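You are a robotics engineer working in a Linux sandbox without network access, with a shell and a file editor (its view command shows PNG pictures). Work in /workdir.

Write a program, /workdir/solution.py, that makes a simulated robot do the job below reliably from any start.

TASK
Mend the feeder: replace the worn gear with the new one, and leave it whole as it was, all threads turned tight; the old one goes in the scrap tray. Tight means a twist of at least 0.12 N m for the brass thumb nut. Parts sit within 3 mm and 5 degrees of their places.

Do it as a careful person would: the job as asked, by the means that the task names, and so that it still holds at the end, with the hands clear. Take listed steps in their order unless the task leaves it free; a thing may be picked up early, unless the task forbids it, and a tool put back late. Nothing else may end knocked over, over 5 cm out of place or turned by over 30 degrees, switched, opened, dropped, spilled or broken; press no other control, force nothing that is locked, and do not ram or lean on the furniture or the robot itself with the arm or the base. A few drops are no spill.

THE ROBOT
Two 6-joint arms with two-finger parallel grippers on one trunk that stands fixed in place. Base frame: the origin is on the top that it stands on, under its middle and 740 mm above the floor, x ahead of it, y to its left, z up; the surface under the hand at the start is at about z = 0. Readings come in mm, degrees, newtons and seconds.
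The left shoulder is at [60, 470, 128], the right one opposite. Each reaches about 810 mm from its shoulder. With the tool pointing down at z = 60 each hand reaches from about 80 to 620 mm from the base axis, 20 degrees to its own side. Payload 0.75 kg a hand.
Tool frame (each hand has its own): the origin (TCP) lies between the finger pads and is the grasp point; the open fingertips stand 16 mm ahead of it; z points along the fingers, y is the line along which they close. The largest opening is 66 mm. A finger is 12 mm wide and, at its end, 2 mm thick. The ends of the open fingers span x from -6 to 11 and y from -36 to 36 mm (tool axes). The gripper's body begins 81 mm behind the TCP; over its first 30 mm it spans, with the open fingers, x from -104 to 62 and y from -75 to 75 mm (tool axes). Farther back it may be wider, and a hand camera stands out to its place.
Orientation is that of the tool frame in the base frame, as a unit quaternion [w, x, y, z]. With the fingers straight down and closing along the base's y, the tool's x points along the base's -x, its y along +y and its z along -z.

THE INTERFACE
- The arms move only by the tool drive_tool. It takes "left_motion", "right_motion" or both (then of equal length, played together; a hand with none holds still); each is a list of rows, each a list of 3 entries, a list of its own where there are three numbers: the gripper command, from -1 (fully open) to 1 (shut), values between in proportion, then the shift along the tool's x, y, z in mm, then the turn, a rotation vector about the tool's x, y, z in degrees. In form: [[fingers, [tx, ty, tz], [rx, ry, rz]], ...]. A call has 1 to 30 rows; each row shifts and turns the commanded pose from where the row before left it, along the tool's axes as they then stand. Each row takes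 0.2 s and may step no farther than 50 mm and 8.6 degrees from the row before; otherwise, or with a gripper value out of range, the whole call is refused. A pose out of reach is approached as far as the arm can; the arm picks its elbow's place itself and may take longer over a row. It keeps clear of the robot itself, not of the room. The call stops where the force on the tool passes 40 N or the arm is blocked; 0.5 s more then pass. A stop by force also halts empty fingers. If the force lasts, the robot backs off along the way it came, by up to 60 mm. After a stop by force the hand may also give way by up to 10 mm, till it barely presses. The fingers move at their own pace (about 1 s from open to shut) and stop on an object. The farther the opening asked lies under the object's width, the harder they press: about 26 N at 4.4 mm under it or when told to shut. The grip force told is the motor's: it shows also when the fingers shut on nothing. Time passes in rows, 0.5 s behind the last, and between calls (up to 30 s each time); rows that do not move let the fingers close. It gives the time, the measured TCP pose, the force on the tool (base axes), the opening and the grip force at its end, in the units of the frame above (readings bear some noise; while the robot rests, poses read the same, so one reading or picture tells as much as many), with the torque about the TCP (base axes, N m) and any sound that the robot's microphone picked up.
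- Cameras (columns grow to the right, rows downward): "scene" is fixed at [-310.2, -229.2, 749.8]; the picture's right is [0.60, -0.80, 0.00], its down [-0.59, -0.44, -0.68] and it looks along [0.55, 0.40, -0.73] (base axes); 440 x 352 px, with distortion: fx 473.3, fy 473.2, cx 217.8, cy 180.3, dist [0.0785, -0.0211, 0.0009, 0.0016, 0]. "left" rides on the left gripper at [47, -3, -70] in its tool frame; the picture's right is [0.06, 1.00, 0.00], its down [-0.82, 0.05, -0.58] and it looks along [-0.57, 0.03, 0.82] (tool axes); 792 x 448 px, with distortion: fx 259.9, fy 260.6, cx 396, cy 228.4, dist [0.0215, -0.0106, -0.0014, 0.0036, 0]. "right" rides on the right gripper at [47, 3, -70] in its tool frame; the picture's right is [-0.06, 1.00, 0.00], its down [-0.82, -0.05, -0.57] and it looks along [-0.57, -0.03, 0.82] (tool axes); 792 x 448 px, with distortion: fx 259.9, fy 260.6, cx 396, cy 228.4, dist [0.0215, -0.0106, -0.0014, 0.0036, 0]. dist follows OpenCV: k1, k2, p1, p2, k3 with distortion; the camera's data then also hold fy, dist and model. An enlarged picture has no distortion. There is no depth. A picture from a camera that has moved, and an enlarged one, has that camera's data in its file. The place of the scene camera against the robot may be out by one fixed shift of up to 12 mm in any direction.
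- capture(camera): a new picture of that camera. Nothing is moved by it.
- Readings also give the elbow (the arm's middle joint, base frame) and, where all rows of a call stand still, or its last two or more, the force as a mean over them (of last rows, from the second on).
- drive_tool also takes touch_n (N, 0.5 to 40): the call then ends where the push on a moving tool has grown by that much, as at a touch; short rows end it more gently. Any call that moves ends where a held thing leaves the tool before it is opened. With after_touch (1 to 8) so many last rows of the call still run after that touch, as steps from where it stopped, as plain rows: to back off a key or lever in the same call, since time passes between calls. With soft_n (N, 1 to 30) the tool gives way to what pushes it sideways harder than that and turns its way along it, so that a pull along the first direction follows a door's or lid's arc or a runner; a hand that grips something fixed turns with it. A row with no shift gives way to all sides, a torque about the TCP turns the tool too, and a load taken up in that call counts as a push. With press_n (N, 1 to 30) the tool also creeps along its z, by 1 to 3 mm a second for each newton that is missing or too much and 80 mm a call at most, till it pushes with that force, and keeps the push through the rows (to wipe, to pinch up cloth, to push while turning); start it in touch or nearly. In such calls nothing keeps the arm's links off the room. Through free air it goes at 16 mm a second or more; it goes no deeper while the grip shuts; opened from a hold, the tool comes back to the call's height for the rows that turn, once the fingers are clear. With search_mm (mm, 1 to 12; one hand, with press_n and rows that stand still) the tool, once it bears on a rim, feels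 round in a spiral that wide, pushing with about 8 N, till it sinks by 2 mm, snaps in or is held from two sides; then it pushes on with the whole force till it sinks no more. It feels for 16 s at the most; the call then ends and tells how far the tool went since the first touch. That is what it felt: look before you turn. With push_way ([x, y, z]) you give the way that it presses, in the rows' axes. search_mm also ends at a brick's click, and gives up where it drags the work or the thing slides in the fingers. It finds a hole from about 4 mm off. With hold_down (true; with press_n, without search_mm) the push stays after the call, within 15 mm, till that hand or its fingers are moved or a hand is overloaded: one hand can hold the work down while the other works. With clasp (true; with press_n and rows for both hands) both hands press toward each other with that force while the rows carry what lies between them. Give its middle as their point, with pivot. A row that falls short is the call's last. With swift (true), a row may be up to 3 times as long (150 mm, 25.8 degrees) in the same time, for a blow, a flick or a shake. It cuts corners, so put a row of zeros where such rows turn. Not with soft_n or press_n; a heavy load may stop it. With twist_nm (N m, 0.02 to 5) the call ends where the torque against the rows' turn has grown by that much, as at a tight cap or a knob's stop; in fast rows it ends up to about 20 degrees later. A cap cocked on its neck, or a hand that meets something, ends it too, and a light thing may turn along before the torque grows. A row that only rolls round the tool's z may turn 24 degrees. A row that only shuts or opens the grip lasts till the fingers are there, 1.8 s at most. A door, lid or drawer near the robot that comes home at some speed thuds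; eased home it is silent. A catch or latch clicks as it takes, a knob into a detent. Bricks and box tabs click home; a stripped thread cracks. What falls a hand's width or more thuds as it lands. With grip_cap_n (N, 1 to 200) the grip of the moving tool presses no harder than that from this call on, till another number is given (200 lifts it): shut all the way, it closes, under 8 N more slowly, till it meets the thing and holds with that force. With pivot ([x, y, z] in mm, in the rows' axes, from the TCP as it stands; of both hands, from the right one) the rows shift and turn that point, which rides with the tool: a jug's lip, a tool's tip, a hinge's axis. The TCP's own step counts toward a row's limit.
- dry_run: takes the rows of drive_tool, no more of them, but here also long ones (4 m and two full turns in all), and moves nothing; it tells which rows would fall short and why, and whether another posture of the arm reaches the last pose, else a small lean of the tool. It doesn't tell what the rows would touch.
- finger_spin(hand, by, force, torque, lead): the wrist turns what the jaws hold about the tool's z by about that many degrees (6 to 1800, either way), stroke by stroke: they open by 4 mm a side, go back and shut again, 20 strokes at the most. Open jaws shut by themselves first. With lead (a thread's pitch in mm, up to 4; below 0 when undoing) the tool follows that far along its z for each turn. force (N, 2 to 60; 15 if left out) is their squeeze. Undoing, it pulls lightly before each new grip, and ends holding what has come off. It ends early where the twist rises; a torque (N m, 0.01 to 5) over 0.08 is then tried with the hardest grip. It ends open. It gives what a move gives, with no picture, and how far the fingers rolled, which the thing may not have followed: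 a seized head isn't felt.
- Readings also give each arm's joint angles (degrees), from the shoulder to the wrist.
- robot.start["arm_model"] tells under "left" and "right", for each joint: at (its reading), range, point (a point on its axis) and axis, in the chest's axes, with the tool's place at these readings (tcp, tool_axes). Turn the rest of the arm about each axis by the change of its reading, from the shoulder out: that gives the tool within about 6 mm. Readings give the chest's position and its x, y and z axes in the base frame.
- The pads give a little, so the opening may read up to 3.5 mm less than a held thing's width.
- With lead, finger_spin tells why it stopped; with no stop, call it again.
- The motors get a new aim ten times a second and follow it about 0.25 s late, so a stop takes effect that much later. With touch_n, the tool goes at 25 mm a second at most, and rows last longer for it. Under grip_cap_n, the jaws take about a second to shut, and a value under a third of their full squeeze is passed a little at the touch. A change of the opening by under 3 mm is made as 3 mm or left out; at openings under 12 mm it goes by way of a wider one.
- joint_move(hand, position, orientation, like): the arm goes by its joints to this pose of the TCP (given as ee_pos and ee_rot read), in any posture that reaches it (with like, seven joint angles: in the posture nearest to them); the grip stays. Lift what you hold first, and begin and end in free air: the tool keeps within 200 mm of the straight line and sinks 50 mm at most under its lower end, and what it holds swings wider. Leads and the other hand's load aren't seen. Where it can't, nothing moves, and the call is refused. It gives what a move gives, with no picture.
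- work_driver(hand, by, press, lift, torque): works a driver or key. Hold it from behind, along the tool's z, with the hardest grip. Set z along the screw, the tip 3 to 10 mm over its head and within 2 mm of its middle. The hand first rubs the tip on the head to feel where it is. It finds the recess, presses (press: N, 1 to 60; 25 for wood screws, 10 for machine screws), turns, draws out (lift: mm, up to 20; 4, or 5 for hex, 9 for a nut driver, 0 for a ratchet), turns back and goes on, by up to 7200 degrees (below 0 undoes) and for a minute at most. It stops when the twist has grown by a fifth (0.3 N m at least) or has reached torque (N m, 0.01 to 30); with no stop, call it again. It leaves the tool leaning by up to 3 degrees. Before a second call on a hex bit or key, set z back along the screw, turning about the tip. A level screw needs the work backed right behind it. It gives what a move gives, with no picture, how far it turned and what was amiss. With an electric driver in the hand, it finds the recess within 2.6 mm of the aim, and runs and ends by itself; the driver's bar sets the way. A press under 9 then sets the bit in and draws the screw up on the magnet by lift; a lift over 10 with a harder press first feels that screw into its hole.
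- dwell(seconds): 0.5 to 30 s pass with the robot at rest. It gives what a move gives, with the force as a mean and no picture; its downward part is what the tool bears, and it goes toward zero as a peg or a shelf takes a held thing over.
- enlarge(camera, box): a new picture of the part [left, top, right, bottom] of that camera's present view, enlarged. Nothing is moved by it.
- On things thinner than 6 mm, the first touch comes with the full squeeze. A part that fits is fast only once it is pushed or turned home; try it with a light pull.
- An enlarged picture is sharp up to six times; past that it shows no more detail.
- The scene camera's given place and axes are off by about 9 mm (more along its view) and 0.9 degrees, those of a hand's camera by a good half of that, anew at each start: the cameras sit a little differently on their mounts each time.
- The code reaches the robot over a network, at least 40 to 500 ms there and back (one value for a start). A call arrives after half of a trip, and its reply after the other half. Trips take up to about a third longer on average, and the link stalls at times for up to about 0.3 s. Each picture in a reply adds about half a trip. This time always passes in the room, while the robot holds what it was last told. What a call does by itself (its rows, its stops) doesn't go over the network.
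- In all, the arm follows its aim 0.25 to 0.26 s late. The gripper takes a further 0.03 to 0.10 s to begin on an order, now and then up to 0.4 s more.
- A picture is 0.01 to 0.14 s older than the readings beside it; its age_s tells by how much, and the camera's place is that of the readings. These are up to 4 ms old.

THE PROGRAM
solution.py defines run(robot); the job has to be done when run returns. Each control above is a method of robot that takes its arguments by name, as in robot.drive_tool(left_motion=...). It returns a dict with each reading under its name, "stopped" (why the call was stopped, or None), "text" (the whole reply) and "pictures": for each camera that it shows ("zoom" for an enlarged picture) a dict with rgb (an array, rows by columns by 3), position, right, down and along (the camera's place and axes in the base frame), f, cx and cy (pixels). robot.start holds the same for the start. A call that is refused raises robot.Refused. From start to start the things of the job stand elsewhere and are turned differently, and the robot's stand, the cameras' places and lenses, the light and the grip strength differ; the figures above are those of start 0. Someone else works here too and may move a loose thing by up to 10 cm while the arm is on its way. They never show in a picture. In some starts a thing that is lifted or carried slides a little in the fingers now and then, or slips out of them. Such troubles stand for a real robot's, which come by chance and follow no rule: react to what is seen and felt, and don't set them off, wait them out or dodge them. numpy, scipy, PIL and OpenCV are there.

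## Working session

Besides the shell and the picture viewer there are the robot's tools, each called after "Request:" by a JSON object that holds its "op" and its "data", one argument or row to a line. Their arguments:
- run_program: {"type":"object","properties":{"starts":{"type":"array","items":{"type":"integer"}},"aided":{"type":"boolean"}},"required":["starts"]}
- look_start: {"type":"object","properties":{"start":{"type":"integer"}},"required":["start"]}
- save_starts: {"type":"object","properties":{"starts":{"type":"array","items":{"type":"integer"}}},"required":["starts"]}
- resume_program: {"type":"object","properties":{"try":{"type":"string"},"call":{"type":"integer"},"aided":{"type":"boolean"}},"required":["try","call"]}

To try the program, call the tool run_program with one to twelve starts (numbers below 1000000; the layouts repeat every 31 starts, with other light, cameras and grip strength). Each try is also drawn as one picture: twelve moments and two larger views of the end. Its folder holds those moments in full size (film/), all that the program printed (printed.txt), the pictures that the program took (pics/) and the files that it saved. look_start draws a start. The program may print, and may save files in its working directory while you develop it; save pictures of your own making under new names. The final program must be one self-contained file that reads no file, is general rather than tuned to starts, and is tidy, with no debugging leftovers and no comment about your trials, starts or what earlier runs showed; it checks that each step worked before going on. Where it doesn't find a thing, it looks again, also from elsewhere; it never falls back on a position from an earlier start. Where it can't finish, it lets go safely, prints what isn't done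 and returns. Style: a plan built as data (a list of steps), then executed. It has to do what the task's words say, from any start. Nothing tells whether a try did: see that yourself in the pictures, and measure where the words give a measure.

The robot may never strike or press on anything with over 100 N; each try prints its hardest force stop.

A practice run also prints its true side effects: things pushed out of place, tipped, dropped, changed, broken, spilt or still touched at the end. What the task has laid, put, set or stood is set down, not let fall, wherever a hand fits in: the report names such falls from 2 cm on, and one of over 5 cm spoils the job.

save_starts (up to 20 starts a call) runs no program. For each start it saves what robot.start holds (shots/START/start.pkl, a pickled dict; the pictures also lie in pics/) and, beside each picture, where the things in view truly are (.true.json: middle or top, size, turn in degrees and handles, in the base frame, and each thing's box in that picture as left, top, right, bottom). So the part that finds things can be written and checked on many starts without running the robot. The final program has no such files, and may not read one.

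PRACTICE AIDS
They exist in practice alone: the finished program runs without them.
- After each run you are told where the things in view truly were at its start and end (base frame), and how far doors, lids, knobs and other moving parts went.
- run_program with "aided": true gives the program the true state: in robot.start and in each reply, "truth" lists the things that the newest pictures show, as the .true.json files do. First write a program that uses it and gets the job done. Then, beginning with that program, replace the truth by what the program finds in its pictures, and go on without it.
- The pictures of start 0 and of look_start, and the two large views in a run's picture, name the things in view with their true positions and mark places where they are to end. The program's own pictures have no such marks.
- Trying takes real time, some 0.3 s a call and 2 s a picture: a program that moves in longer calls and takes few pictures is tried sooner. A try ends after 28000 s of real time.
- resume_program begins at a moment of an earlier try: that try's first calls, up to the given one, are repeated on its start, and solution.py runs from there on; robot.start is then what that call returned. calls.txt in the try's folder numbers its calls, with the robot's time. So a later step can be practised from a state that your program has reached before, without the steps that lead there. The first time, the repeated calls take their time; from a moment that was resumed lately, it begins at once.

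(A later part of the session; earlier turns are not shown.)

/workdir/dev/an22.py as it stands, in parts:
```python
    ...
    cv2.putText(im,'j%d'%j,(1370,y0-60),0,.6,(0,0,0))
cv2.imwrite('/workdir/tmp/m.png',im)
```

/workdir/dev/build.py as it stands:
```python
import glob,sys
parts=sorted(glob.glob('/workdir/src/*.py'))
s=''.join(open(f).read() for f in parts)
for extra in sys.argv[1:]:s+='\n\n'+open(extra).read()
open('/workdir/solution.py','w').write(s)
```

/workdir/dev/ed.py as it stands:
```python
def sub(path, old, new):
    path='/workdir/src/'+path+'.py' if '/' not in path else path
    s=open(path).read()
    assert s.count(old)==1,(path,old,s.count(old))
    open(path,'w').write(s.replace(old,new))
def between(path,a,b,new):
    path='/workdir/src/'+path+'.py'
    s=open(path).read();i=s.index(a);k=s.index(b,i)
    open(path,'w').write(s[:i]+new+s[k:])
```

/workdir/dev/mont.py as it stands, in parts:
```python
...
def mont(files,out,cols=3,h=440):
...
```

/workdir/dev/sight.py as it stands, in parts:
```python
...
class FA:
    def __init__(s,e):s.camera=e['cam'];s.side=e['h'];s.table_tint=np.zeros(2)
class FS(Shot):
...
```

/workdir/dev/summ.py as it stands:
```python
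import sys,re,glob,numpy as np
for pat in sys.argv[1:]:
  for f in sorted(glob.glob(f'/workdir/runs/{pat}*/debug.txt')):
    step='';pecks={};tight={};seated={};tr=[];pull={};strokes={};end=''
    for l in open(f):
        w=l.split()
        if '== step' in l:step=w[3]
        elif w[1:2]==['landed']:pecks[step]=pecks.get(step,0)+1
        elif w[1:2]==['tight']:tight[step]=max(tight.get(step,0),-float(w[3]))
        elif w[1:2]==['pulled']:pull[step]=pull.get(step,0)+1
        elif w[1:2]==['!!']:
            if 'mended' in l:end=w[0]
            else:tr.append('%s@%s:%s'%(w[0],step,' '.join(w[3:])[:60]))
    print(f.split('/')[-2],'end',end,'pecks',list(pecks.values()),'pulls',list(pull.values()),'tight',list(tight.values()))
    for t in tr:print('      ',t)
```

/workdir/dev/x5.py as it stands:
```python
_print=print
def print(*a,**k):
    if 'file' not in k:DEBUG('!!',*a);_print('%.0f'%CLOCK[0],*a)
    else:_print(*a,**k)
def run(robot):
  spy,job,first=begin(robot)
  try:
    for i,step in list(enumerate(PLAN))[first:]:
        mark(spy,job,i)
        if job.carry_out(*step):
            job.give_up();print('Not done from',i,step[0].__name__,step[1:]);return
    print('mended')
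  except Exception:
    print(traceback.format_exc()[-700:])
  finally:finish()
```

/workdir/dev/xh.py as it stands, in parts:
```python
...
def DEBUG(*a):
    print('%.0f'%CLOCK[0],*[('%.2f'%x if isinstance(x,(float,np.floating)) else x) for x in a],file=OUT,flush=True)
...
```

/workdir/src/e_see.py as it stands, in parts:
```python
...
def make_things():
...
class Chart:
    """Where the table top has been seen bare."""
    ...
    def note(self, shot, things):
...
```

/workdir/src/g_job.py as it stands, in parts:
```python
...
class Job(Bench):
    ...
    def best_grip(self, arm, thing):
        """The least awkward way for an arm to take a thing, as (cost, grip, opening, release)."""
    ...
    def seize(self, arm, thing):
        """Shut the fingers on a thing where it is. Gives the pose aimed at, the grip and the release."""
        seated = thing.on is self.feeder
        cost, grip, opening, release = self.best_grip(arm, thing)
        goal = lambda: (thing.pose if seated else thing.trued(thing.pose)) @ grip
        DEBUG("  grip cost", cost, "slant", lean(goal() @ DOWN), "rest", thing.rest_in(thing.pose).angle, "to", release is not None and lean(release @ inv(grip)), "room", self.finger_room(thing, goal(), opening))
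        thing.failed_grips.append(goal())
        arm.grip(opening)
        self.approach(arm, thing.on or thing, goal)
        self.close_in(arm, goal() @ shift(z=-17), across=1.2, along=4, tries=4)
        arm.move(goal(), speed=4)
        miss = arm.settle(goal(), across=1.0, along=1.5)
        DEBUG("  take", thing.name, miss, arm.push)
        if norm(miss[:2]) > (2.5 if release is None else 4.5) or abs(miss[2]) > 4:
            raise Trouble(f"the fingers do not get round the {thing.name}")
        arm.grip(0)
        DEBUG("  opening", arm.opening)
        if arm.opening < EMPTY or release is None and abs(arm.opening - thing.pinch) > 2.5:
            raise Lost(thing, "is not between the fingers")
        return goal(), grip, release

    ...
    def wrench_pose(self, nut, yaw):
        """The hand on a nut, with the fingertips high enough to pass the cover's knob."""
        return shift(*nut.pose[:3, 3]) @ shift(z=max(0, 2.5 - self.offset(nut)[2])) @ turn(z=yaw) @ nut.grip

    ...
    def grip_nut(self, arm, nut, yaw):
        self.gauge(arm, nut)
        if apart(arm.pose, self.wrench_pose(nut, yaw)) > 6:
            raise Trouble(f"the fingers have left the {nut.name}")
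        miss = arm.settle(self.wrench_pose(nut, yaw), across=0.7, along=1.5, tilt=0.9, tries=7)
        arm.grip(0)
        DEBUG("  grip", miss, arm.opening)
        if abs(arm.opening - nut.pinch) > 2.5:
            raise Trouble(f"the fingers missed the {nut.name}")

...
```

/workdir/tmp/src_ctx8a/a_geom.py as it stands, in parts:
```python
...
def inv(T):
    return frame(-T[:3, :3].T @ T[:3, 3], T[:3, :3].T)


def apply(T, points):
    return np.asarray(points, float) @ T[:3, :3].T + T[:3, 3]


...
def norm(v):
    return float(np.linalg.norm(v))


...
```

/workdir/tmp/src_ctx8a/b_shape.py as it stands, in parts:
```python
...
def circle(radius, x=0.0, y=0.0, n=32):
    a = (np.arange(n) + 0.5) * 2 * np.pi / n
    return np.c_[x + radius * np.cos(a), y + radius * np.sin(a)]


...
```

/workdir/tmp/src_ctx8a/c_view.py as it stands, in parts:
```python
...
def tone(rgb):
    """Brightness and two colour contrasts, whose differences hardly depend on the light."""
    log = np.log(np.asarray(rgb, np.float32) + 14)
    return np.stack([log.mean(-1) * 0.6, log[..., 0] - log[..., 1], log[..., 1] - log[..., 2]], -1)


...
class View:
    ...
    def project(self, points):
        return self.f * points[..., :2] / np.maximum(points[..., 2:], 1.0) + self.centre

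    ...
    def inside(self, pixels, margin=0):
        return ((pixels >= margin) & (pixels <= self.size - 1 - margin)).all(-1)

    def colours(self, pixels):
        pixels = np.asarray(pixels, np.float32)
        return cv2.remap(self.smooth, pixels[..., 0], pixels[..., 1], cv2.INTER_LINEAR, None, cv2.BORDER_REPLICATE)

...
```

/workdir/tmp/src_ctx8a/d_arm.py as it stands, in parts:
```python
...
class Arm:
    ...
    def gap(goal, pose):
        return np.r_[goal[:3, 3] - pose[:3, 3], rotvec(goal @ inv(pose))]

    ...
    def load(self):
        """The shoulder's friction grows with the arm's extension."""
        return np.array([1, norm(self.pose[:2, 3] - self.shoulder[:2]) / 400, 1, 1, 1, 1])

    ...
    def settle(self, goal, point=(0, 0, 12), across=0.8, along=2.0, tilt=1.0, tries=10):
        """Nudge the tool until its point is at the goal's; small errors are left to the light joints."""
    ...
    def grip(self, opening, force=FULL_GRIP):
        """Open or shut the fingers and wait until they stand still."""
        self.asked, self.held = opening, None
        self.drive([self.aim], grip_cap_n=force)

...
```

Request:
{"op": "resume_program", "data": {
  "try": "037_start3",
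  "call": 835
}}

```text
start 3: the program ran to its end; ended at 1455 s after 35 calls; force stops 0; side effects: none; picture: runs/040_start3/film.png
truly, at the start (base frame, mm): filament feeder middle [214.0, 43.0, 46.0], turned -59.0 degrees; new gear middle [121.0, 252.0, 16.0], turned -144.0 degrees; idler lever middle [214.0, 26.0, 68.0], turned -59.0 degrees; feeder cover middle [214.0, 43.0, 89.0], turned -59.0 degrees; brass thumb nut middle [196.0, 73.0, 93.0], turned -59.0 degrees; brass thumb nut middle [232.0, 13.0, 93.0], turned -59.0 degrees; worn gear middle [214.0, 43.0, 65.0], turned -59.0 degrees; scrap tray top [132.0, -117.0, 4.0], turned -70.0 degrees; feeder leaflet middle [415.0, 98.0, 133.0], turned -94.0 degrees; scrap tray middle [132.0, -117.0, 11.0], turned -70.0 degrees; spares board middle [157.0, 272.0, 8.0], turned -118.0 degrees
truly, at the end (base frame, mm): filament feeder middle [210.0, 46.0, 46.0], turned -74.0 degrees; new gear middle [210.0, 46.0, 65.0], turned 143.0 degrees; idler lever middle [206.0, 29.0, 68.0], turned -74.0 degrees; feeder cover middle [211.0, 46.0, 89.0], turned -74.0 degrees; brass thumb nut middle [200.0, 79.0, 93.0], turned 30.0 degrees; brass thumb nut middle [220.0, 12.0, 93.0], turned 25.0 degrees; worn gear middle [132.0, -116.0, 11.0], turned -126.0 degrees; scrap tray top [132.0, -117.0, 4.0], turned -70.0 degrees; spares board middle [157.0, 272.0, 8.0], turned -118.0 degrees; scrap tray middle [132.0, -117.0, 11.0], turned -70.0 degrees; feeder leaflet middle [415.0, 98.0, 133.0], turned -94.0 degrees
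resume /workdir/runs/037_start3/state.pkl 16 0.0
None asked 22 turned 12.187285624499616
None asked -24 turned -18.97359954499553
```

```bash
cd /workdir; PYTHONPATH=dev python3 - <<'E'
from ed import *
sub('g_job','''        miss = arm.settle(self.wrench_pose(nut, yaw), across=0.7, along=1.5, tilt=0.9, tries=7)
        arm.grip(0)
        DEBUG("  grip", miss, arm.opening)''','''        arm.settle(self.wrench_pose(nut, yaw), across=0.7, along=1.5, tilt=0.9, tries=7)
        arm.grip(0)
        DEBUG("  grip", arm.gap(self.wrench_pose(nut, yaw), arm.pose), arm.opening)''')
sub('g_job','''        cost, grip, opening, release = self.best_grip(arm, thing)
''','''        _, grip, opening, release = self.best_grip(arm, thing)
''')
sub('g_job','''DEBUG("  grip cost", cost, ''','''DEBUG("  grip cost", _, ''')
E
python3 dev/build.py dev/xh.py dev/x5.py
```

```text
(no output)
```

Request:
{"op": "run_program", "data": {
  "starts": [54,59,62,63,64,65,66,67,68,69,70,71]
}}

```text
start 54: the program ran to its end; ended at 1284 s after 726 calls; force stops 0; side effects: none; picture: runs/041_start54/film.png
truly, at the start (base frame, mm): filament feeder middle [211.0, 14.0, 46.0], turned -93.0 degrees; new gear middle [79.0, 273.0, 8.0], turned -111.0 degrees; idler lever middle [202.0, -1.0, 68.0], turned -93.0 degrees; feeder cover middle [211.0, 14.0, 89.0], turned -93.0 degrees; brass thumb nut middle [214.0, 49.0, 93.0], turned -93.0 degrees; brass thumb nut middle [209.0, -21.0, 93.0], turned -93.0 degrees; scrap tray top [192.0, -247.0, 4.0], turned -121.0 degrees; feeder leaflet middle [409.0, 65.0, 133.0], turned -97.0 degrees; scrap tray middle [192.0, -247.0, 11.0], turned -121.0 degrees; spares board middle [153.0, 244.0, 8.0], turned -112.0 degrees
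truly, at the end (base frame, mm): filament feeder middle [213.0, 9.0, 46.0], turned -97.0 degrees; idler lever middle [202.0, -4.0, 68.0], turned -97.0 degrees; feeder cover middle [213.0, 9.0, 89.0], turned -97.0 degrees; brass thumb nut middle [217.0, 44.0, 93.0], turned 10.0 degrees; brass thumb nut middle [208.0, -26.0, 93.0], turned -22.0 degrees; worn gear middle [194.0, -247.0, 11.0], turned -30.0 degrees; scrap tray top [192.0, -247.0, 4.0], turned -121.0 degrees; scrap tray middle [192.0, -247.0, 11.0], turned -121.0 degrees; spares board middle [153.0, 244.0, 8.0], turned -112.0 degrees
1284 mended

start 59: the program ran to its end; ended at 1110 s after 826 calls; force stops 0; side effects: none; picture: runs/041_start59/film.png
truly, at the start (base frame, mm): filament feeder middle [135.0, -25.0, 46.0], turned 126.0 degrees; new gear middle [102.0, -168.0, 16.0], turned -164.0 degrees; idler lever middle [134.0, -8.0, 68.0], turned 126.0 degrees; feeder cover middle [135.0, -25.0, 89.0], turned 126.0 degrees; brass thumb nut middle [156.0, -54.0, 93.0], turned 126.0 degrees; brass thumb nut middle [115.0, 3.0, 93.0], turned 126.0 degrees; scrap tray top [16.0, 193.0, 4.0], turned 77.0 degrees; spares board middle [126.0, -229.0, 8.0], turned 74.0 degrees; scrap tray middle [16.0, 193.0, 11.0], turned 77.0 degrees
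truly, at the end (base frame, mm): filament feeder middle [133.0, -30.0, 46.0], turned 115.0 degrees; new gear middle [133.0, -30.0, 65.0], turned 130.0 degrees; idler lever middle [136.0, -13.0, 68.0], turned 114.0 degrees; feeder cover middle [134.0, -30.0, 89.0], turned 115.0 degrees; brass thumb nut middle [148.0, -62.0, 93.0], turned -135.0 degrees; brass thumb nut middle [119.0, 1.0, 93.0], turned -45.0 degrees; worn gear middle [16.0, 201.0, 11.0], turned 167.0 degrees; scrap tray top [16.0, 193.0, 4.0], turned 77.0 degrees; spares board middle [126.0, -229.0, 8.0], turned 74.0 degrees; scrap tray middle [16.0, 193.0, 11.0], turned 77.0 degrees
1110 mended

start 62: the program ran to its end; ended at 1210 s after 930 calls; force stops 0; side effects: none; picture: runs/041_start62/film.png
truly, at the start (base frame, mm): filament feeder middle [137.0, 63.0, 46.0], turned -133.0 degrees; new gear middle [195.0, 219.0, 7.0], turned -144.0 degrees; idler lever middle [120.0, 58.0, 68.0], turned -133.0 degrees; feeder cover middle [137.0, 63.0, 89.0], turned -133.0 degrees; brass thumb nut middle [161.0, 88.0, 93.0], turned -133.0 degrees; brass thumb nut middle [113.0, 37.0, 93.0], turned -133.0 degrees; scrap tray top [149.0, -116.0, 4.0], turned -88.0 degrees; feeder leaflet middle [392.0, 122.0, 133.0], turned -108.0 degrees; scrap tray middle [149.0, -116.0, 11.0], turned -88.0 degrees; spares board middle [77.0, 272.0, 8.0], turned -100.0 degrees
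truly, at the end (base frame, mm): filament feeder middle [129.0, 71.0, 46.0], turned -142.0 degrees; new gear middle [129.0, 72.0, 65.0], turned 165.0 degrees; idler lever middle [112.0, 70.0, 68.0], turned -144.0 degrees; feeder cover middle [129.0, 71.0, 89.0], turned -142.0 degrees; brass thumb nut middle [156.0, 93.0, 93.0], turned -151.0 degrees; brass thumb nut middle [101.0, 50.0, 93.0], turned -58.0 degrees; worn gear middle [149.0, -121.0, 11.0], turned 152.0 degrees; scrap tray top [150.0, -116.0, 4.0], turned -88.0 degrees; spares board middle [77.0, 272.0, 8.0], turned -100.0 degrees; feeder leaflet middle [392.0, 122.0, 133.0], turned -108.0 degrees; scrap tray middle [150.0, -116.0, 11.0], turned -88.0 degrees
586 Trouble: the lever is not to be seen.
1210 mended

start 63: the program ran to its end; ended at 781 s after 511 calls; force stops 0; side effects: feeder nut1 is still touched; picture: runs/041_start63/film.png
truly, at the start (base frame, mm): filament feeder middle [132.0, -17.0, 46.0], turned -110.0 degrees; new gear middle [99.0, 177.0, 16.0], turned -93.0 degrees; idler lever middle [118.0, -28.0, 68.0], turned -110.0 degrees; feeder cover middle [132.0, -17.0, 89.0], turned -110.0 degrees; brass thumb nut middle [144.0, 16.0, 93.0], turned -110.0 degrees; brass thumb nut middle [119.0, -50.0, 93.0], turned -110.0 degrees; worn gear middle [132.0, -17.0, 65.0], turned -110.0 degrees; scrap tray top [40.0, -172.0, 4.0], turned -102.0 degrees; feeder leaflet middle [322.0, 67.0, 133.0], turned -89.0 degrees; spares board middle [81.0, 224.0, 8.0], turned -64.0 degrees; scrap tray middle [40.0, -172.0, 11.0], turned -102.0 degrees
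truly, at the end (base frame, mm): filament feeder middle [132.0, -17.0, 46.0], turned -110.0 degrees; new gear middle [132.0, -17.0, 65.0], turned -21.0 degrees; idler lever middle [118.0, -28.0, 68.0], turned -109.0 degrees; feeder cover middle [132.0, -17.0, 89.0], turned -110.0 degrees; brass thumb nut middle [119.0, 111.0, 7.0], turned -10.0 degrees; brass thumb nut middle [190.0, -398.0, 291.0], turned -76.0 degrees; worn gear middle [42.0, -172.0, 11.0], turned 17.0 degrees; scrap tray top [40.0, -171.0, 4.0], turned -102.0 degrees; spares board middle [81.0, 224.0, 8.0], turned -64.0 degrees; scrap tray middle [40.0, -171.0, 11.0], turned -102.0 degrees; feeder leaflet middle [322.0, 67.0, 133.0], turned -89.0 degrees
736 Trouble: there is no free place for the first nut.
762 Trouble: there is no free place for the first nut.
766 Trouble: there is no free place for the first nut.
770 Trouble: there is no free place for the first nut.
773 Trouble: there is no free place for the first nut.
774 Trouble: there is no free place for the first nut.
777 Trouble: there is no free place for the first nut.
780 Not done from 12 start_nut ('first nut',)

start 64: the program ran to its end; ended at 1321 s after 794 calls; force stops 0; side effects: none; picture: runs/041_start64/film.png
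truly, at the start (base frame, mm): filament feeder middle [161.0, -2.0, 46.0], turned -58.0 degrees; new gear middle [136.0, 284.0, 16.0], turned 71.0 degrees; idler lever middle [162.0, -20.0, 68.0], turned -58.0 degrees; feeder cover middle [161.0, -2.0, 89.0], turned -58.0 degrees; brass thumb nut middle [143.0, 27.0, 93.0], turned -58.0 degrees; brass thumb nut middle [180.0, -32.0, 93.0], turned -58.0 degrees; worn gear middle [161.0, -2.0, 65.0], turned -58.0 degrees; scrap tray top [177.0, -254.0, 4.0], turned -76.0 degrees; feeder leaflet middle [396.0, -93.0, 133.0], turned -84.0 degrees; scrap tray middle [177.0, -254.0, 11.0], turned -76.0 degrees; spares board middle [94.0, 239.0, 8.0], turned -59.0 degrees
truly, at the end (base frame, mm): filament feeder middle [158.0, 0.0, 46.0], turned -72.0 degrees; new gear middle [158.0, 0.0, 65.0], turned -31.0 degrees; idler lever middle [154.0, -17.0, 68.0], turned -72.0 degrees; feeder cover middle [158.0, 0.0, 89.0], turned -72.0 degrees; brass thumb nut middle [147.0, 33.0, 93.0], turned 115.0 degrees; brass thumb nut middle [168.0, -33.0, 93.0], turned 28.0 degrees; worn gear middle [176.0, -254.0, 11.0], turned -17.0 degrees; scrap tray top [178.0, -254.0, 4.0], turned -76.0 degrees; scrap tray middle [178.0, -254.0, 11.0], turned -76.0 degrees; spares board middle [94.0, 239.0, 8.0], turned -59.0 degrees; feeder leaflet middle [396.0, -93.0, 133.0], turned -84.0 degrees
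1320 mended

start 65: the program ran to its end; ended at 863 s after 681 calls; force stops 0; side effects: none; picture: runs/041_start65/film.png
truly, at the start (base frame, mm): filament feeder middle [214.0, 43.0, 46.0], turned -59.0 degrees; new gear middle [121.0, 252.0, 16.0], turned -144.0 degrees; idler lever middle [214.0, 26.0, 68.0], turned -59.0 degrees; feeder cover middle [214.0, 43.0, 89.0], turned -59.0 degrees; brass thumb nut middle [196.0, 73.0, 93.0], turned -59.0 degrees; brass thumb nut middle [232.0, 13.0, 93.0], turned -59.0 degrees; worn gear middle [214.0, 43.0, 65.0], turned -59.0 degrees; scrap tray top [132.0, -117.0, 4.0], turned -70.0 degrees; feeder leaflet middle [415.0, 98.0, 133.0], turned -94.0 degrees; spares board middle [157.0, 272.0, 8.0], turned -118.0 degrees; scrap tray middle [132.0, -117.0, 11.0], turned -70.0 degrees
truly, at the end (base frame, mm): filament feeder middle [208.0, 51.0, 46.0], turned -62.0 degrees; new gear middle [208.0, 51.0, 65.0], turned 156.0 degrees; idler lever middle [207.0, 34.0, 68.0], turned -63.0 degrees; feeder cover middle [207.0, 51.0, 89.0], turned -62.0 degrees; brass thumb nut middle [191.0, 82.0, 93.0], turned 38.0 degrees; brass thumb nut middle [224.0, 20.0, 93.0], turned -1.0 degrees; worn gear middle [134.0, -119.0, 11.0], turned -10.0 degrees; scrap tray top [132.0, -117.0, 4.0], turned -70.0 degrees; spares board middle [157.0, 272.0, 8.0], turned -118.0 degrees; scrap tray middle [132.0, -117.0, 11.0], turned -70.0 degrees; feeder leaflet middle [415.0, 98.0, 133.0], turned -94.0 degrees
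862 mended

start 66: the program ran to its end; ended at 1024 s after 767 calls; force stops 0; side effects: none; picture: runs/041_start66/film.png
truly, at the start (base frame, mm): filament feeder middle [181.0, 58.0, 46.0], turned -91.0 degrees; new gear middle [153.0, 305.0, 7.0], turned 96.0 degrees; idler lever middle [171.0, 43.0, 68.0], turned -91.0 degrees; feeder cover middle [181.0, 58.0, 89.0], turned -91.0 degrees; brass thumb nut middle [181.0, 93.0, 93.0], turned -91.0 degrees; brass thumb nut middle [180.0, 23.0, 93.0], turned -91.0 degrees; scrap tray top [120.0, -111.0, 4.0], turned -72.0 degrees; feeder leaflet middle [370.0, 30.0, 133.0], turned -88.0 degrees; scrap tray middle [120.0, -111.0, 11.0], turned -72.0 degrees; spares board middle [53.0, 221.0, 8.0], turned -98.0 degrees
truly, at the end (base frame, mm): filament feeder middle [180.0, 65.0, 46.0], turned -87.0 degrees; idler lever middle [172.0, 50.0, 68.0], turned -87.0 degrees; feeder cover middle [180.0, 66.0, 89.0], turned -87.0 degrees; brass thumb nut middle [178.0, 100.0, 93.0], turned -156.0 degrees; brass thumb nut middle [182.0, 30.0, 93.0], turned 16.0 degrees; worn gear middle [118.0, -113.0, 11.0], turned -12.0 degrees; scrap tray top [120.0, -110.0, 4.0], turned -72.0 degrees; spares board middle [53.0, 221.0, 8.0], turned -98.0 degrees; scrap tray middle [120.0, -110.0, 11.0], turned -72.0 degrees
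486 Trouble: the new gear is not to be seen.
1024 mended

start 67: the program ran to its end; ended at 1126 s after 742 calls; force stops 0; side effects: none; picture: runs/041_start67/film.png
truly, at the start (base frame, mm): filament feeder middle [158.0, 22.0, 46.0], turned -63.0 degrees; new gear middle [71.0, 311.0, 16.0], turned 65.0 degrees; idler lever middle [157.0, 4.0, 68.0], turned -63.0 degrees; feeder cover middle [158.0, 22.0, 89.0], turned -63.0 degrees; brass thumb nut middle [142.0, 53.0, 93.0], turned -63.0 degrees; brass thumb nut middle [174.0, -9.0, 93.0], turned -63.0 degrees; worn gear middle [158.0, 22.0, 65.0], turned -63.0 degrees; scrap tray top [129.0, -185.0, 4.0], turned -77.0 degrees; feeder leaflet middle [375.0, 157.0, 133.0], turned -100.0 degrees; scrap tray middle [129.0, -185.0, 11.0], turned -77.0 degrees; spares board middle [119.0, 231.0, 8.0], turned -103.0 degrees
truly, at the end (base frame, mm): filament feeder middle [152.0, 21.0, 46.0], turned -72.0 degrees; new gear middle [152.0, 21.0, 65.0], turned -8.0 degrees; idler lever middle [148.0, 4.0, 68.0], turned -72.0 degrees; feeder cover middle [153.0, 21.0, 89.0], turned -72.0 degrees; brass thumb nut middle [141.0, 54.0, 93.0], turned 113.0 degrees; brass thumb nut middle [163.0, -12.0, 93.0], turned 16.0 degrees; worn gear middle [128.0, -188.0, 11.0], turned -18.0 degrees; scrap tray top [129.0, -185.0, 4.0], turned -77.0 degrees; spares board middle [119.0, 231.0, 8.0], turned -103.0 degrees; scrap tray middle [129.0, -185.0, 11.0], turned -77.0 degrees; feeder leaflet middle [380.0, 165.0, 133.0], turned -99.0 degrees
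1126 mended

start 68: the program ran to its end; ended at 879 s after 659 calls; force stops 0; side effects: none; picture: runs/041_start68/film.png
truly, at the start (base frame, mm): filament feeder middle [190.0, 70.0, 46.0], turned -162.0 degrees; new gear middle [157.0, 228.0, 16.0], turned -54.0 degrees; idler lever middle [173.0, 74.0, 68.0], turned -162.0 degrees; feeder cover middle [190.0, 70.0, 89.0], turned -162.0 degrees; brass thumb nut middle [224.0, 81.0, 93.0], turned -162.0 degrees; brass thumb nut middle [157.0, 59.0, 93.0], turned -162.0 degrees; worn gear middle [190.0, 70.0, 65.0], turned -162.0 degrees; scrap tray top [125.0, -131.0, 4.0], turned -70.0 degrees; feeder leaflet middle [395.0, 32.0, 133.0], turned -89.0 degrees; scrap tray middle [125.0, -131.0, 11.0], turned -70.0 degrees; spares board middle [141.0, 267.0, 8.0], turned -112.0 degrees
truly, at the end (base frame, mm): filament feeder middle [187.0, 71.0, 46.0], turned -159.0 degrees; new gear middle [187.0, 71.0, 65.0], turned -63.0 degrees; idler lever middle [171.0, 74.0, 68.0], turned -161.0 degrees; feeder cover middle [188.0, 71.0, 89.0], turned -159.0 degrees; brass thumb nut middle [220.0, 84.0, 93.0], turned 28.0 degrees; brass thumb nut middle [154.0, 59.0, 93.0], turned 147.0 degrees; worn gear middle [124.0, -136.0, 11.0], turned 170.0 degrees; scrap tray top [125.0, -131.0, 4.0], turned -70.0 degrees; spares board middle [141.0, 267.0, 8.0], turned -112.0 degrees; scrap tray middle [125.0, -131.0, 11.0], turned -70.0 degrees
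879 mended

start 69: the program ran to its end; ended at 1091 s after 684 calls; force stops 0; side effects: none; picture: runs/041_start69/film.png
truly, at the start (base frame, mm): filament feeder middle [144.0, -11.0, 46.0], turned 106.0 degrees; new gear middle [132.0, -181.0, 16.0], turned 99.0 degrees; idler lever middle [149.0, 5.0, 68.0], turned 106.0 degrees; feeder cover middle [144.0, -11.0, 89.0], turned 106.0 degrees; brass thumb nut middle [154.0, -45.0, 93.0], turned 106.0 degrees; brass thumb nut middle [135.0, 22.0, 93.0], turned 106.0 degrees; scrap tray top [43.0, 197.0, 4.0], turned 65.0 degrees; scrap tray middle [43.0, 197.0, 11.0], turned 65.0 degrees; spares board middle [95.0, -223.0, 8.0], turned 110.0 degrees
truly, at the end (base frame, mm): filament feeder middle [141.0, -12.0, 46.0], turned 97.0 degrees; idler lever middle [148.0, 4.0, 68.0], turned 96.0 degrees; feeder cover middle [141.0, -12.0, 89.0], turned 96.0 degrees; brass thumb nut middle [146.0, -47.0, 93.0], turned -156.0 degrees; brass thumb nut middle [137.0, 23.0, 93.0], turned -169.0 degrees; worn gear middle [46.0, 199.0, 11.0], turned 1.0 degrees; scrap tray top [43.0, 197.0, 4.0], turned 65.0 degrees; spares board middle [95.0, -223.0, 8.0], turned 110.0 degrees; scrap tray middle [43.0, 197.0, 11.0], turned 65.0 degrees
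1090 mended

start 70: the program ran to its end; ended at 1248 s after 747 calls; force stops 0; side effects: none; picture: runs/041_start70/film.png
truly, at the start (base frame, mm): filament feeder middle [169.0, -20.0, 46.0], turned 135.0 degrees; new gear middle [74.0, -184.0, 16.0], turned -79.0 degrees; idler lever middle [165.0, -4.0, 68.0], turned 135.0 degrees; feeder cover middle [169.0, -20.0, 89.0], turned 135.0 degrees; brass thumb nut middle [194.0, -45.0, 93.0], turned 135.0 degrees; brass thumb nut middle [144.0, 4.0, 93.0], turned 135.0 degrees; scrap tray top [22.0, 164.0, 4.0], turned 115.0 degrees; spares board middle [38.0, -225.0, 8.0], turned 66.0 degrees; scrap tray middle [22.0, 164.0, 11.0], turned 115.0 degrees
truly, at the end (base frame, mm): filament feeder middle [167.0, -20.0, 46.0], turned 121.0 degrees; new gear middle [167.0, -21.0, 65.0], turned -138.0 degrees; idler lever middle [168.0, -4.0, 68.0], turned 119.0 degrees; feeder cover middle [167.0, -21.0, 89.0], turned 121.0 degrees; brass thumb nut middle [185.0, -51.0, 93.0], turned -137.0 degrees; brass thumb nut middle [150.0, 10.0, 93.0], turned -16.0 degrees; worn gear middle [23.0, 167.0, 11.0], turned -173.0 degrees; scrap tray top [22.0, 164.0, 4.0], turned 115.0 degrees; spares board middle [38.0, -225.0, 8.0], turned 66.0 degrees; scrap tray middle [22.0, 164.0, 11.0], turned 115.0 degrees
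785 Trouble: the first nut is not to be seen.
1248 mended

start 71: the program ran to its end; ended at 974 s after 782 calls; force stops 0; side effects: none; picture: runs/041_start71/film.png
truly, at the start (base frame, mm): filament feeder middle [140.0, 45.0, 46.0], turned 52.0 degrees; new gear middle [50.0, -155.0, 16.0], turned 154.0 degrees; idler lever middle [156.0, 51.0, 68.0], turned 52.0 degrees; feeder cover middle [140.0, 45.0, 89.0], turned 52.0 degrees; brass thumb nut middle [118.0, 18.0, 93.0], turned 52.0 degrees; brass thumb nut middle [161.0, 72.0, 93.0], turned 52.0 degrees; worn gear middle [140.0, 45.0, 65.0], turned 52.0 degrees; scrap tray top [73.0, 203.0, 4.0], turned 93.0 degrees; scrap tray middle [73.0, 203.0, 11.0], turned 93.0 degrees
truly, at the end (base frame, mm): filament feeder middle [124.0, 45.0, 46.0], turned 62.0 degrees; new gear middle [124.0, 45.0, 65.0], turned -144.0 degrees; idler lever middle [139.0, 54.0, 68.0], turned 63.0 degrees; feeder cover middle [124.0, 45.0, 89.0], turned 62.0 degrees; brass thumb nut middle [108.0, 14.0, 93.0], turned 119.0 degrees; brass thumb nut middle [140.0, 76.0, 93.0], turned 142.0 degrees; worn gear middle [72.0, 204.0, 11.0], turned 2.0 degrees; scrap tray top [73.0, 202.0, 4.0], turned 93.0 degrees; scrap tray middle [73.0, 202.0, 11.0], turned 93.0 degrees; spares board middle [118.0, -166.0, 8.0], turned 106.0 degrees
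974 mended
```

```bash
cd /workdir; python3 dev/summ.py 041; grep -vE "lower|pull |settle" runs/041_start63/debug.txt | cut -c1-190 | grep -nE "==|place|room|!!|grip cost|down" | tail -60
```

```text
041_start54 end 1284 pecks [1, 1, 1, 1, 1] pulls [1, 1, 1, 1] tight [0.28, 0.22]
041_start59 end 1110 pecks [1, 1, 1, 1, 1] pulls [1, 1, 1, 1] tight [0.26, 0.28]
041_start62 end 1210 pecks [1, 1, 1, 1, 1] pulls [1, 1, 1, 1] tight [0.29, 0.27]
       586@10:the lever is not to be seen.
041_start63 end  pecks [1, 1, 1] pulls [1, 1] tight []
       736@12:there is no free place for the first nut.
       762@12:there is no free place for the first nut.
       766@12:there is no free place for the first nut.
       770@12:there is no free place for the first nut.
       773@12:there is no free place for the first nut.
       774@12:there is no free place for the first nut.
       777@12:there is no free place for the first nut.
       780@12:done from 12 start_nut ('first nut',)
041_start64 end 1320 pecks [1, 1, 1, 2, 1] pulls [1, 1, 1, 1] tight [0.31, 0.28]
041_start65 end 862 pecks [1, 4, 1, 1, 1] pulls [1, 1, 1, 1] tight [0.27, 0.29]
041_start66 end 1024 pecks [1, 2, 1, 1, 1] pulls [1, 2, 1, 1] tight [0.26, 0.29]
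       486@9:the new gear is not to be seen.
041_start67 end 1126 pecks [1, 1, 1, 1, 1] pulls [1, 2, 1, 1] tight [0.3, 0.29]
041_start68 end 879 pecks [1, 2, 1, 1, 1] pulls [1, 1, 1, 1] tight [0.29, 0.26]
041_start69 end 1090 pecks [1, 1, 1, 1, 1] pulls [1, 1, 1, 1] tight [0.28, 0.29]
041_start70 end 1248 pecks [1, 2, 1, 1, 1] pulls [1, 1, 1, 1] tight [0.28, 0.26]
       785@12:the first nut is not to be seen.
041_start71 end 974 pecks [1, 1, 1, 1, 1] pulls [1, 1, 1, 1] tight [0.3, 0.24]
85:255   room 0.00 #44
86:255   place first nut 10.26 [ 120. -264.] 60.00
87:259   room 0.00 #45
88:259   place first nut 10.62 [ 228. -264.] 60.00
89:263   room 4.00 #46
91:270   down first nut [ 227.75 -263.94    0.04] 0.84
93:276 == step 4 unscrew ('second nut',) call 166
128:384 == step 5 set_aside ('second nut',) call 236
129:384   place second nut 6.34 [156. 120.] -60.00
130:391   room 0.00 #68
131:391   place second nut 11.09 [72. 96.] -90.00
132:394   room 0.00 #69
133:394   place second nut 11.96 [120. 108.] -120.00
134:398   room 8.79 #70
136:406   down second nut [120.17 107.99   0.2 ] 0.81
138:411 == step 6 set_aside ('cover',) call 254
139:411   grip cost 0.69 slant 0.04 rest 0 to False room 3.40
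145:436   place cover 14.94 [ 216. -336.] 180.00
146:441   room 4.00 #76
148:449   down cover [ 215.22 -336.38   -1.18] 0.14
150:454 == step 7 set_aside ('lever',) call 285
151:454   grip cost 7.56 slant 0.00 rest 0 to False room 1.95
157:475   place lever 28.27 [ 204. -204.] 90.00
158:482   room 0.00 #82
159:482   place lever 29.12 [  36. -276.] -30.00
160:492   room 24.79 #83
162:499   down lever [  18.7  -300.61   -1.84] 0.57
164:504 == step 8 scrap ('worn gear',) call 315
165:504   grip cost 5.25 slant 0.08 rest 0 to False room 3.70
173:544   down worn gear [  49.53 -174.5     3.3 ] 0.61
176:550 == step 9 fit ('new gear',) call 346
177:550   grip cost 0.30 slant 0.00 rest 0 to False room 38.94
196:607 == step 10 fit ('lever',) call 395
197:607   grip cost 6.58 slant 0.00 rest 0 to False room 27.46
214:655 == step 11 fit ('cover',) call 435
215:655   grip cost 14.84 slant 0.00 rest 0 to False room 28.93
232:696 == step 12 start_nut ('first nut',) call 471
233:696   grip cost 112.89 slant 32.00 rest 0 to 0.00 room 66.24
238:715   place first nut 31.07 [ 204. -336.] 60.00
239:720   room 0.00 #129
240:720   place first nut 35.87 [ 204. -300.] 90.00
241:723   room 0.00 #130
242:723   place first nut 37.12 [ 120. -156.] -120.00
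243:732   room 0.00 #131
244:732   place first nut 39.97 [ 132. -132.] -120.00
245:736   room 0.00 #132
246:736 !! Trouble: there is no free place for the first nut.
247:739   place first nut 53.62 [ 204. -240.] 120.00
248:749   room 0.00 #133
249:749   place first nut 39.97 [ 180. -204.] 120.00
250:752   room 0.00 #134
251:752   place first nut 50.69 [ 144. -132.] -120.00
252:762   room 0.00 #135
253:762 !! Trouble: there is no free place for the first nut.
254:766 !! Trouble: there is no free place for the first nut.
255:770 !! Trouble: there is no free place for the first nut.
256:773 !! Trouble: there is no free place for the first nut.
257:774 !! Trouble: there is no free place for the first nut.
258:777 !! Trouble: there is no free place for the first nut.
259:780 !! Not done from 12 start_nut ('first nut',)
```

View /workdir/runs/041_start63/film.png

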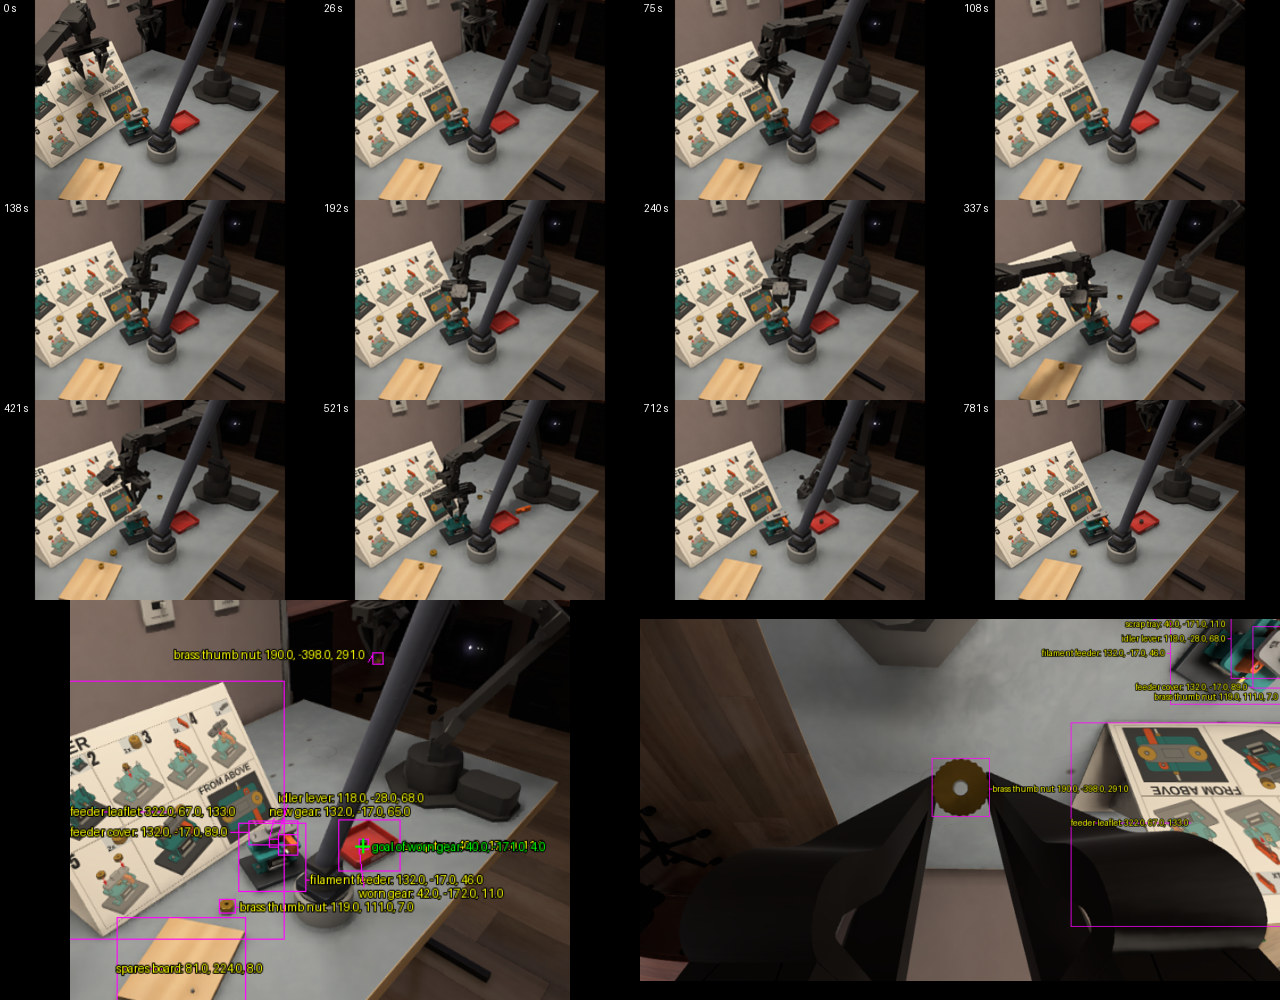

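```bash
cd /workdir/dev; cat > t10.py <<'E'
from sight import *
run=sys.argv[1];L=load(run);S=pickle.load(open(glob.glob(f'/workdir/runs/{run}*/state.pkl')[0],'rb'))['steps']
ims=[]
for i in map(int,sys.argv[2:]):
    e=L[i];sh=FS(e);sh.arm.table_tint=S[3]['job']['arms'][e['h']=='right']['table_tint'];v=sh.view
    TH={t.name:t for t in make_things()}
    ch=Chart();ch.bare[:]=True;ch.note(sh,[(sh.fingers,inv(e['cam']))]+[(TH[n].shape,T) for n,T in e['things'].items()])
    im=(255*(v.rgb/255.)**0.75).astype(np.uint8)[:,:,::-1].copy()
    px=v.project(apply(inv(sh.eye),ch.points));t=tone(v.colours(px));d=np.linalg.norm(t[...,1:]-sh.arm.table_tint,axis=-1)
    for p,dd in zip(px[~ch.bare],d[~ch.bare]):cv2.circle(im,tuple(p.round().astype(int)),3,(0,0,255) if dd>0.2 else (255,0,0),-1)
    print(i,sh.arm.table_tint,np.median(t[v.inside(px)],0))
    cv2.putText(im,'#%d'%i,(4,16),0,.55,(0,255,255),1);ims.append(im)
mont(ims,'/workdir/tmp/m.png',3,300)
E
python3 t10.py 041_start63 44 45 68 69 82 129 130 131 132 133 134 135
```

```text
44 [0.04 0.06] [2.6  0.05 0.06]
45 [0.04 0.06] [2.61 0.06 0.06]
68 [-0.06 -0.02] [ 2.76 -0.05 -0.01]
69 [-0.06 -0.02] [ 2.77 -0.06 -0.01]
82 [0.04 0.06] [2.42 0.07 0.06]
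129 [0.04 0.06] [2.58 0.04 0.06]
130 [0.04 0.06] [2.56 0.05 0.05]
131 [0.04 0.06] [2.57 0.05 0.06]
132 [0.04 0.06] [2.52 0.05 0.06]
133 [0.04 0.06] [2.65 0.04 0.06]
134 [0.04 0.06] [2.62 0.04 0.06]
135 [0.04 0.06] [2.56 0.05 0.06]
```

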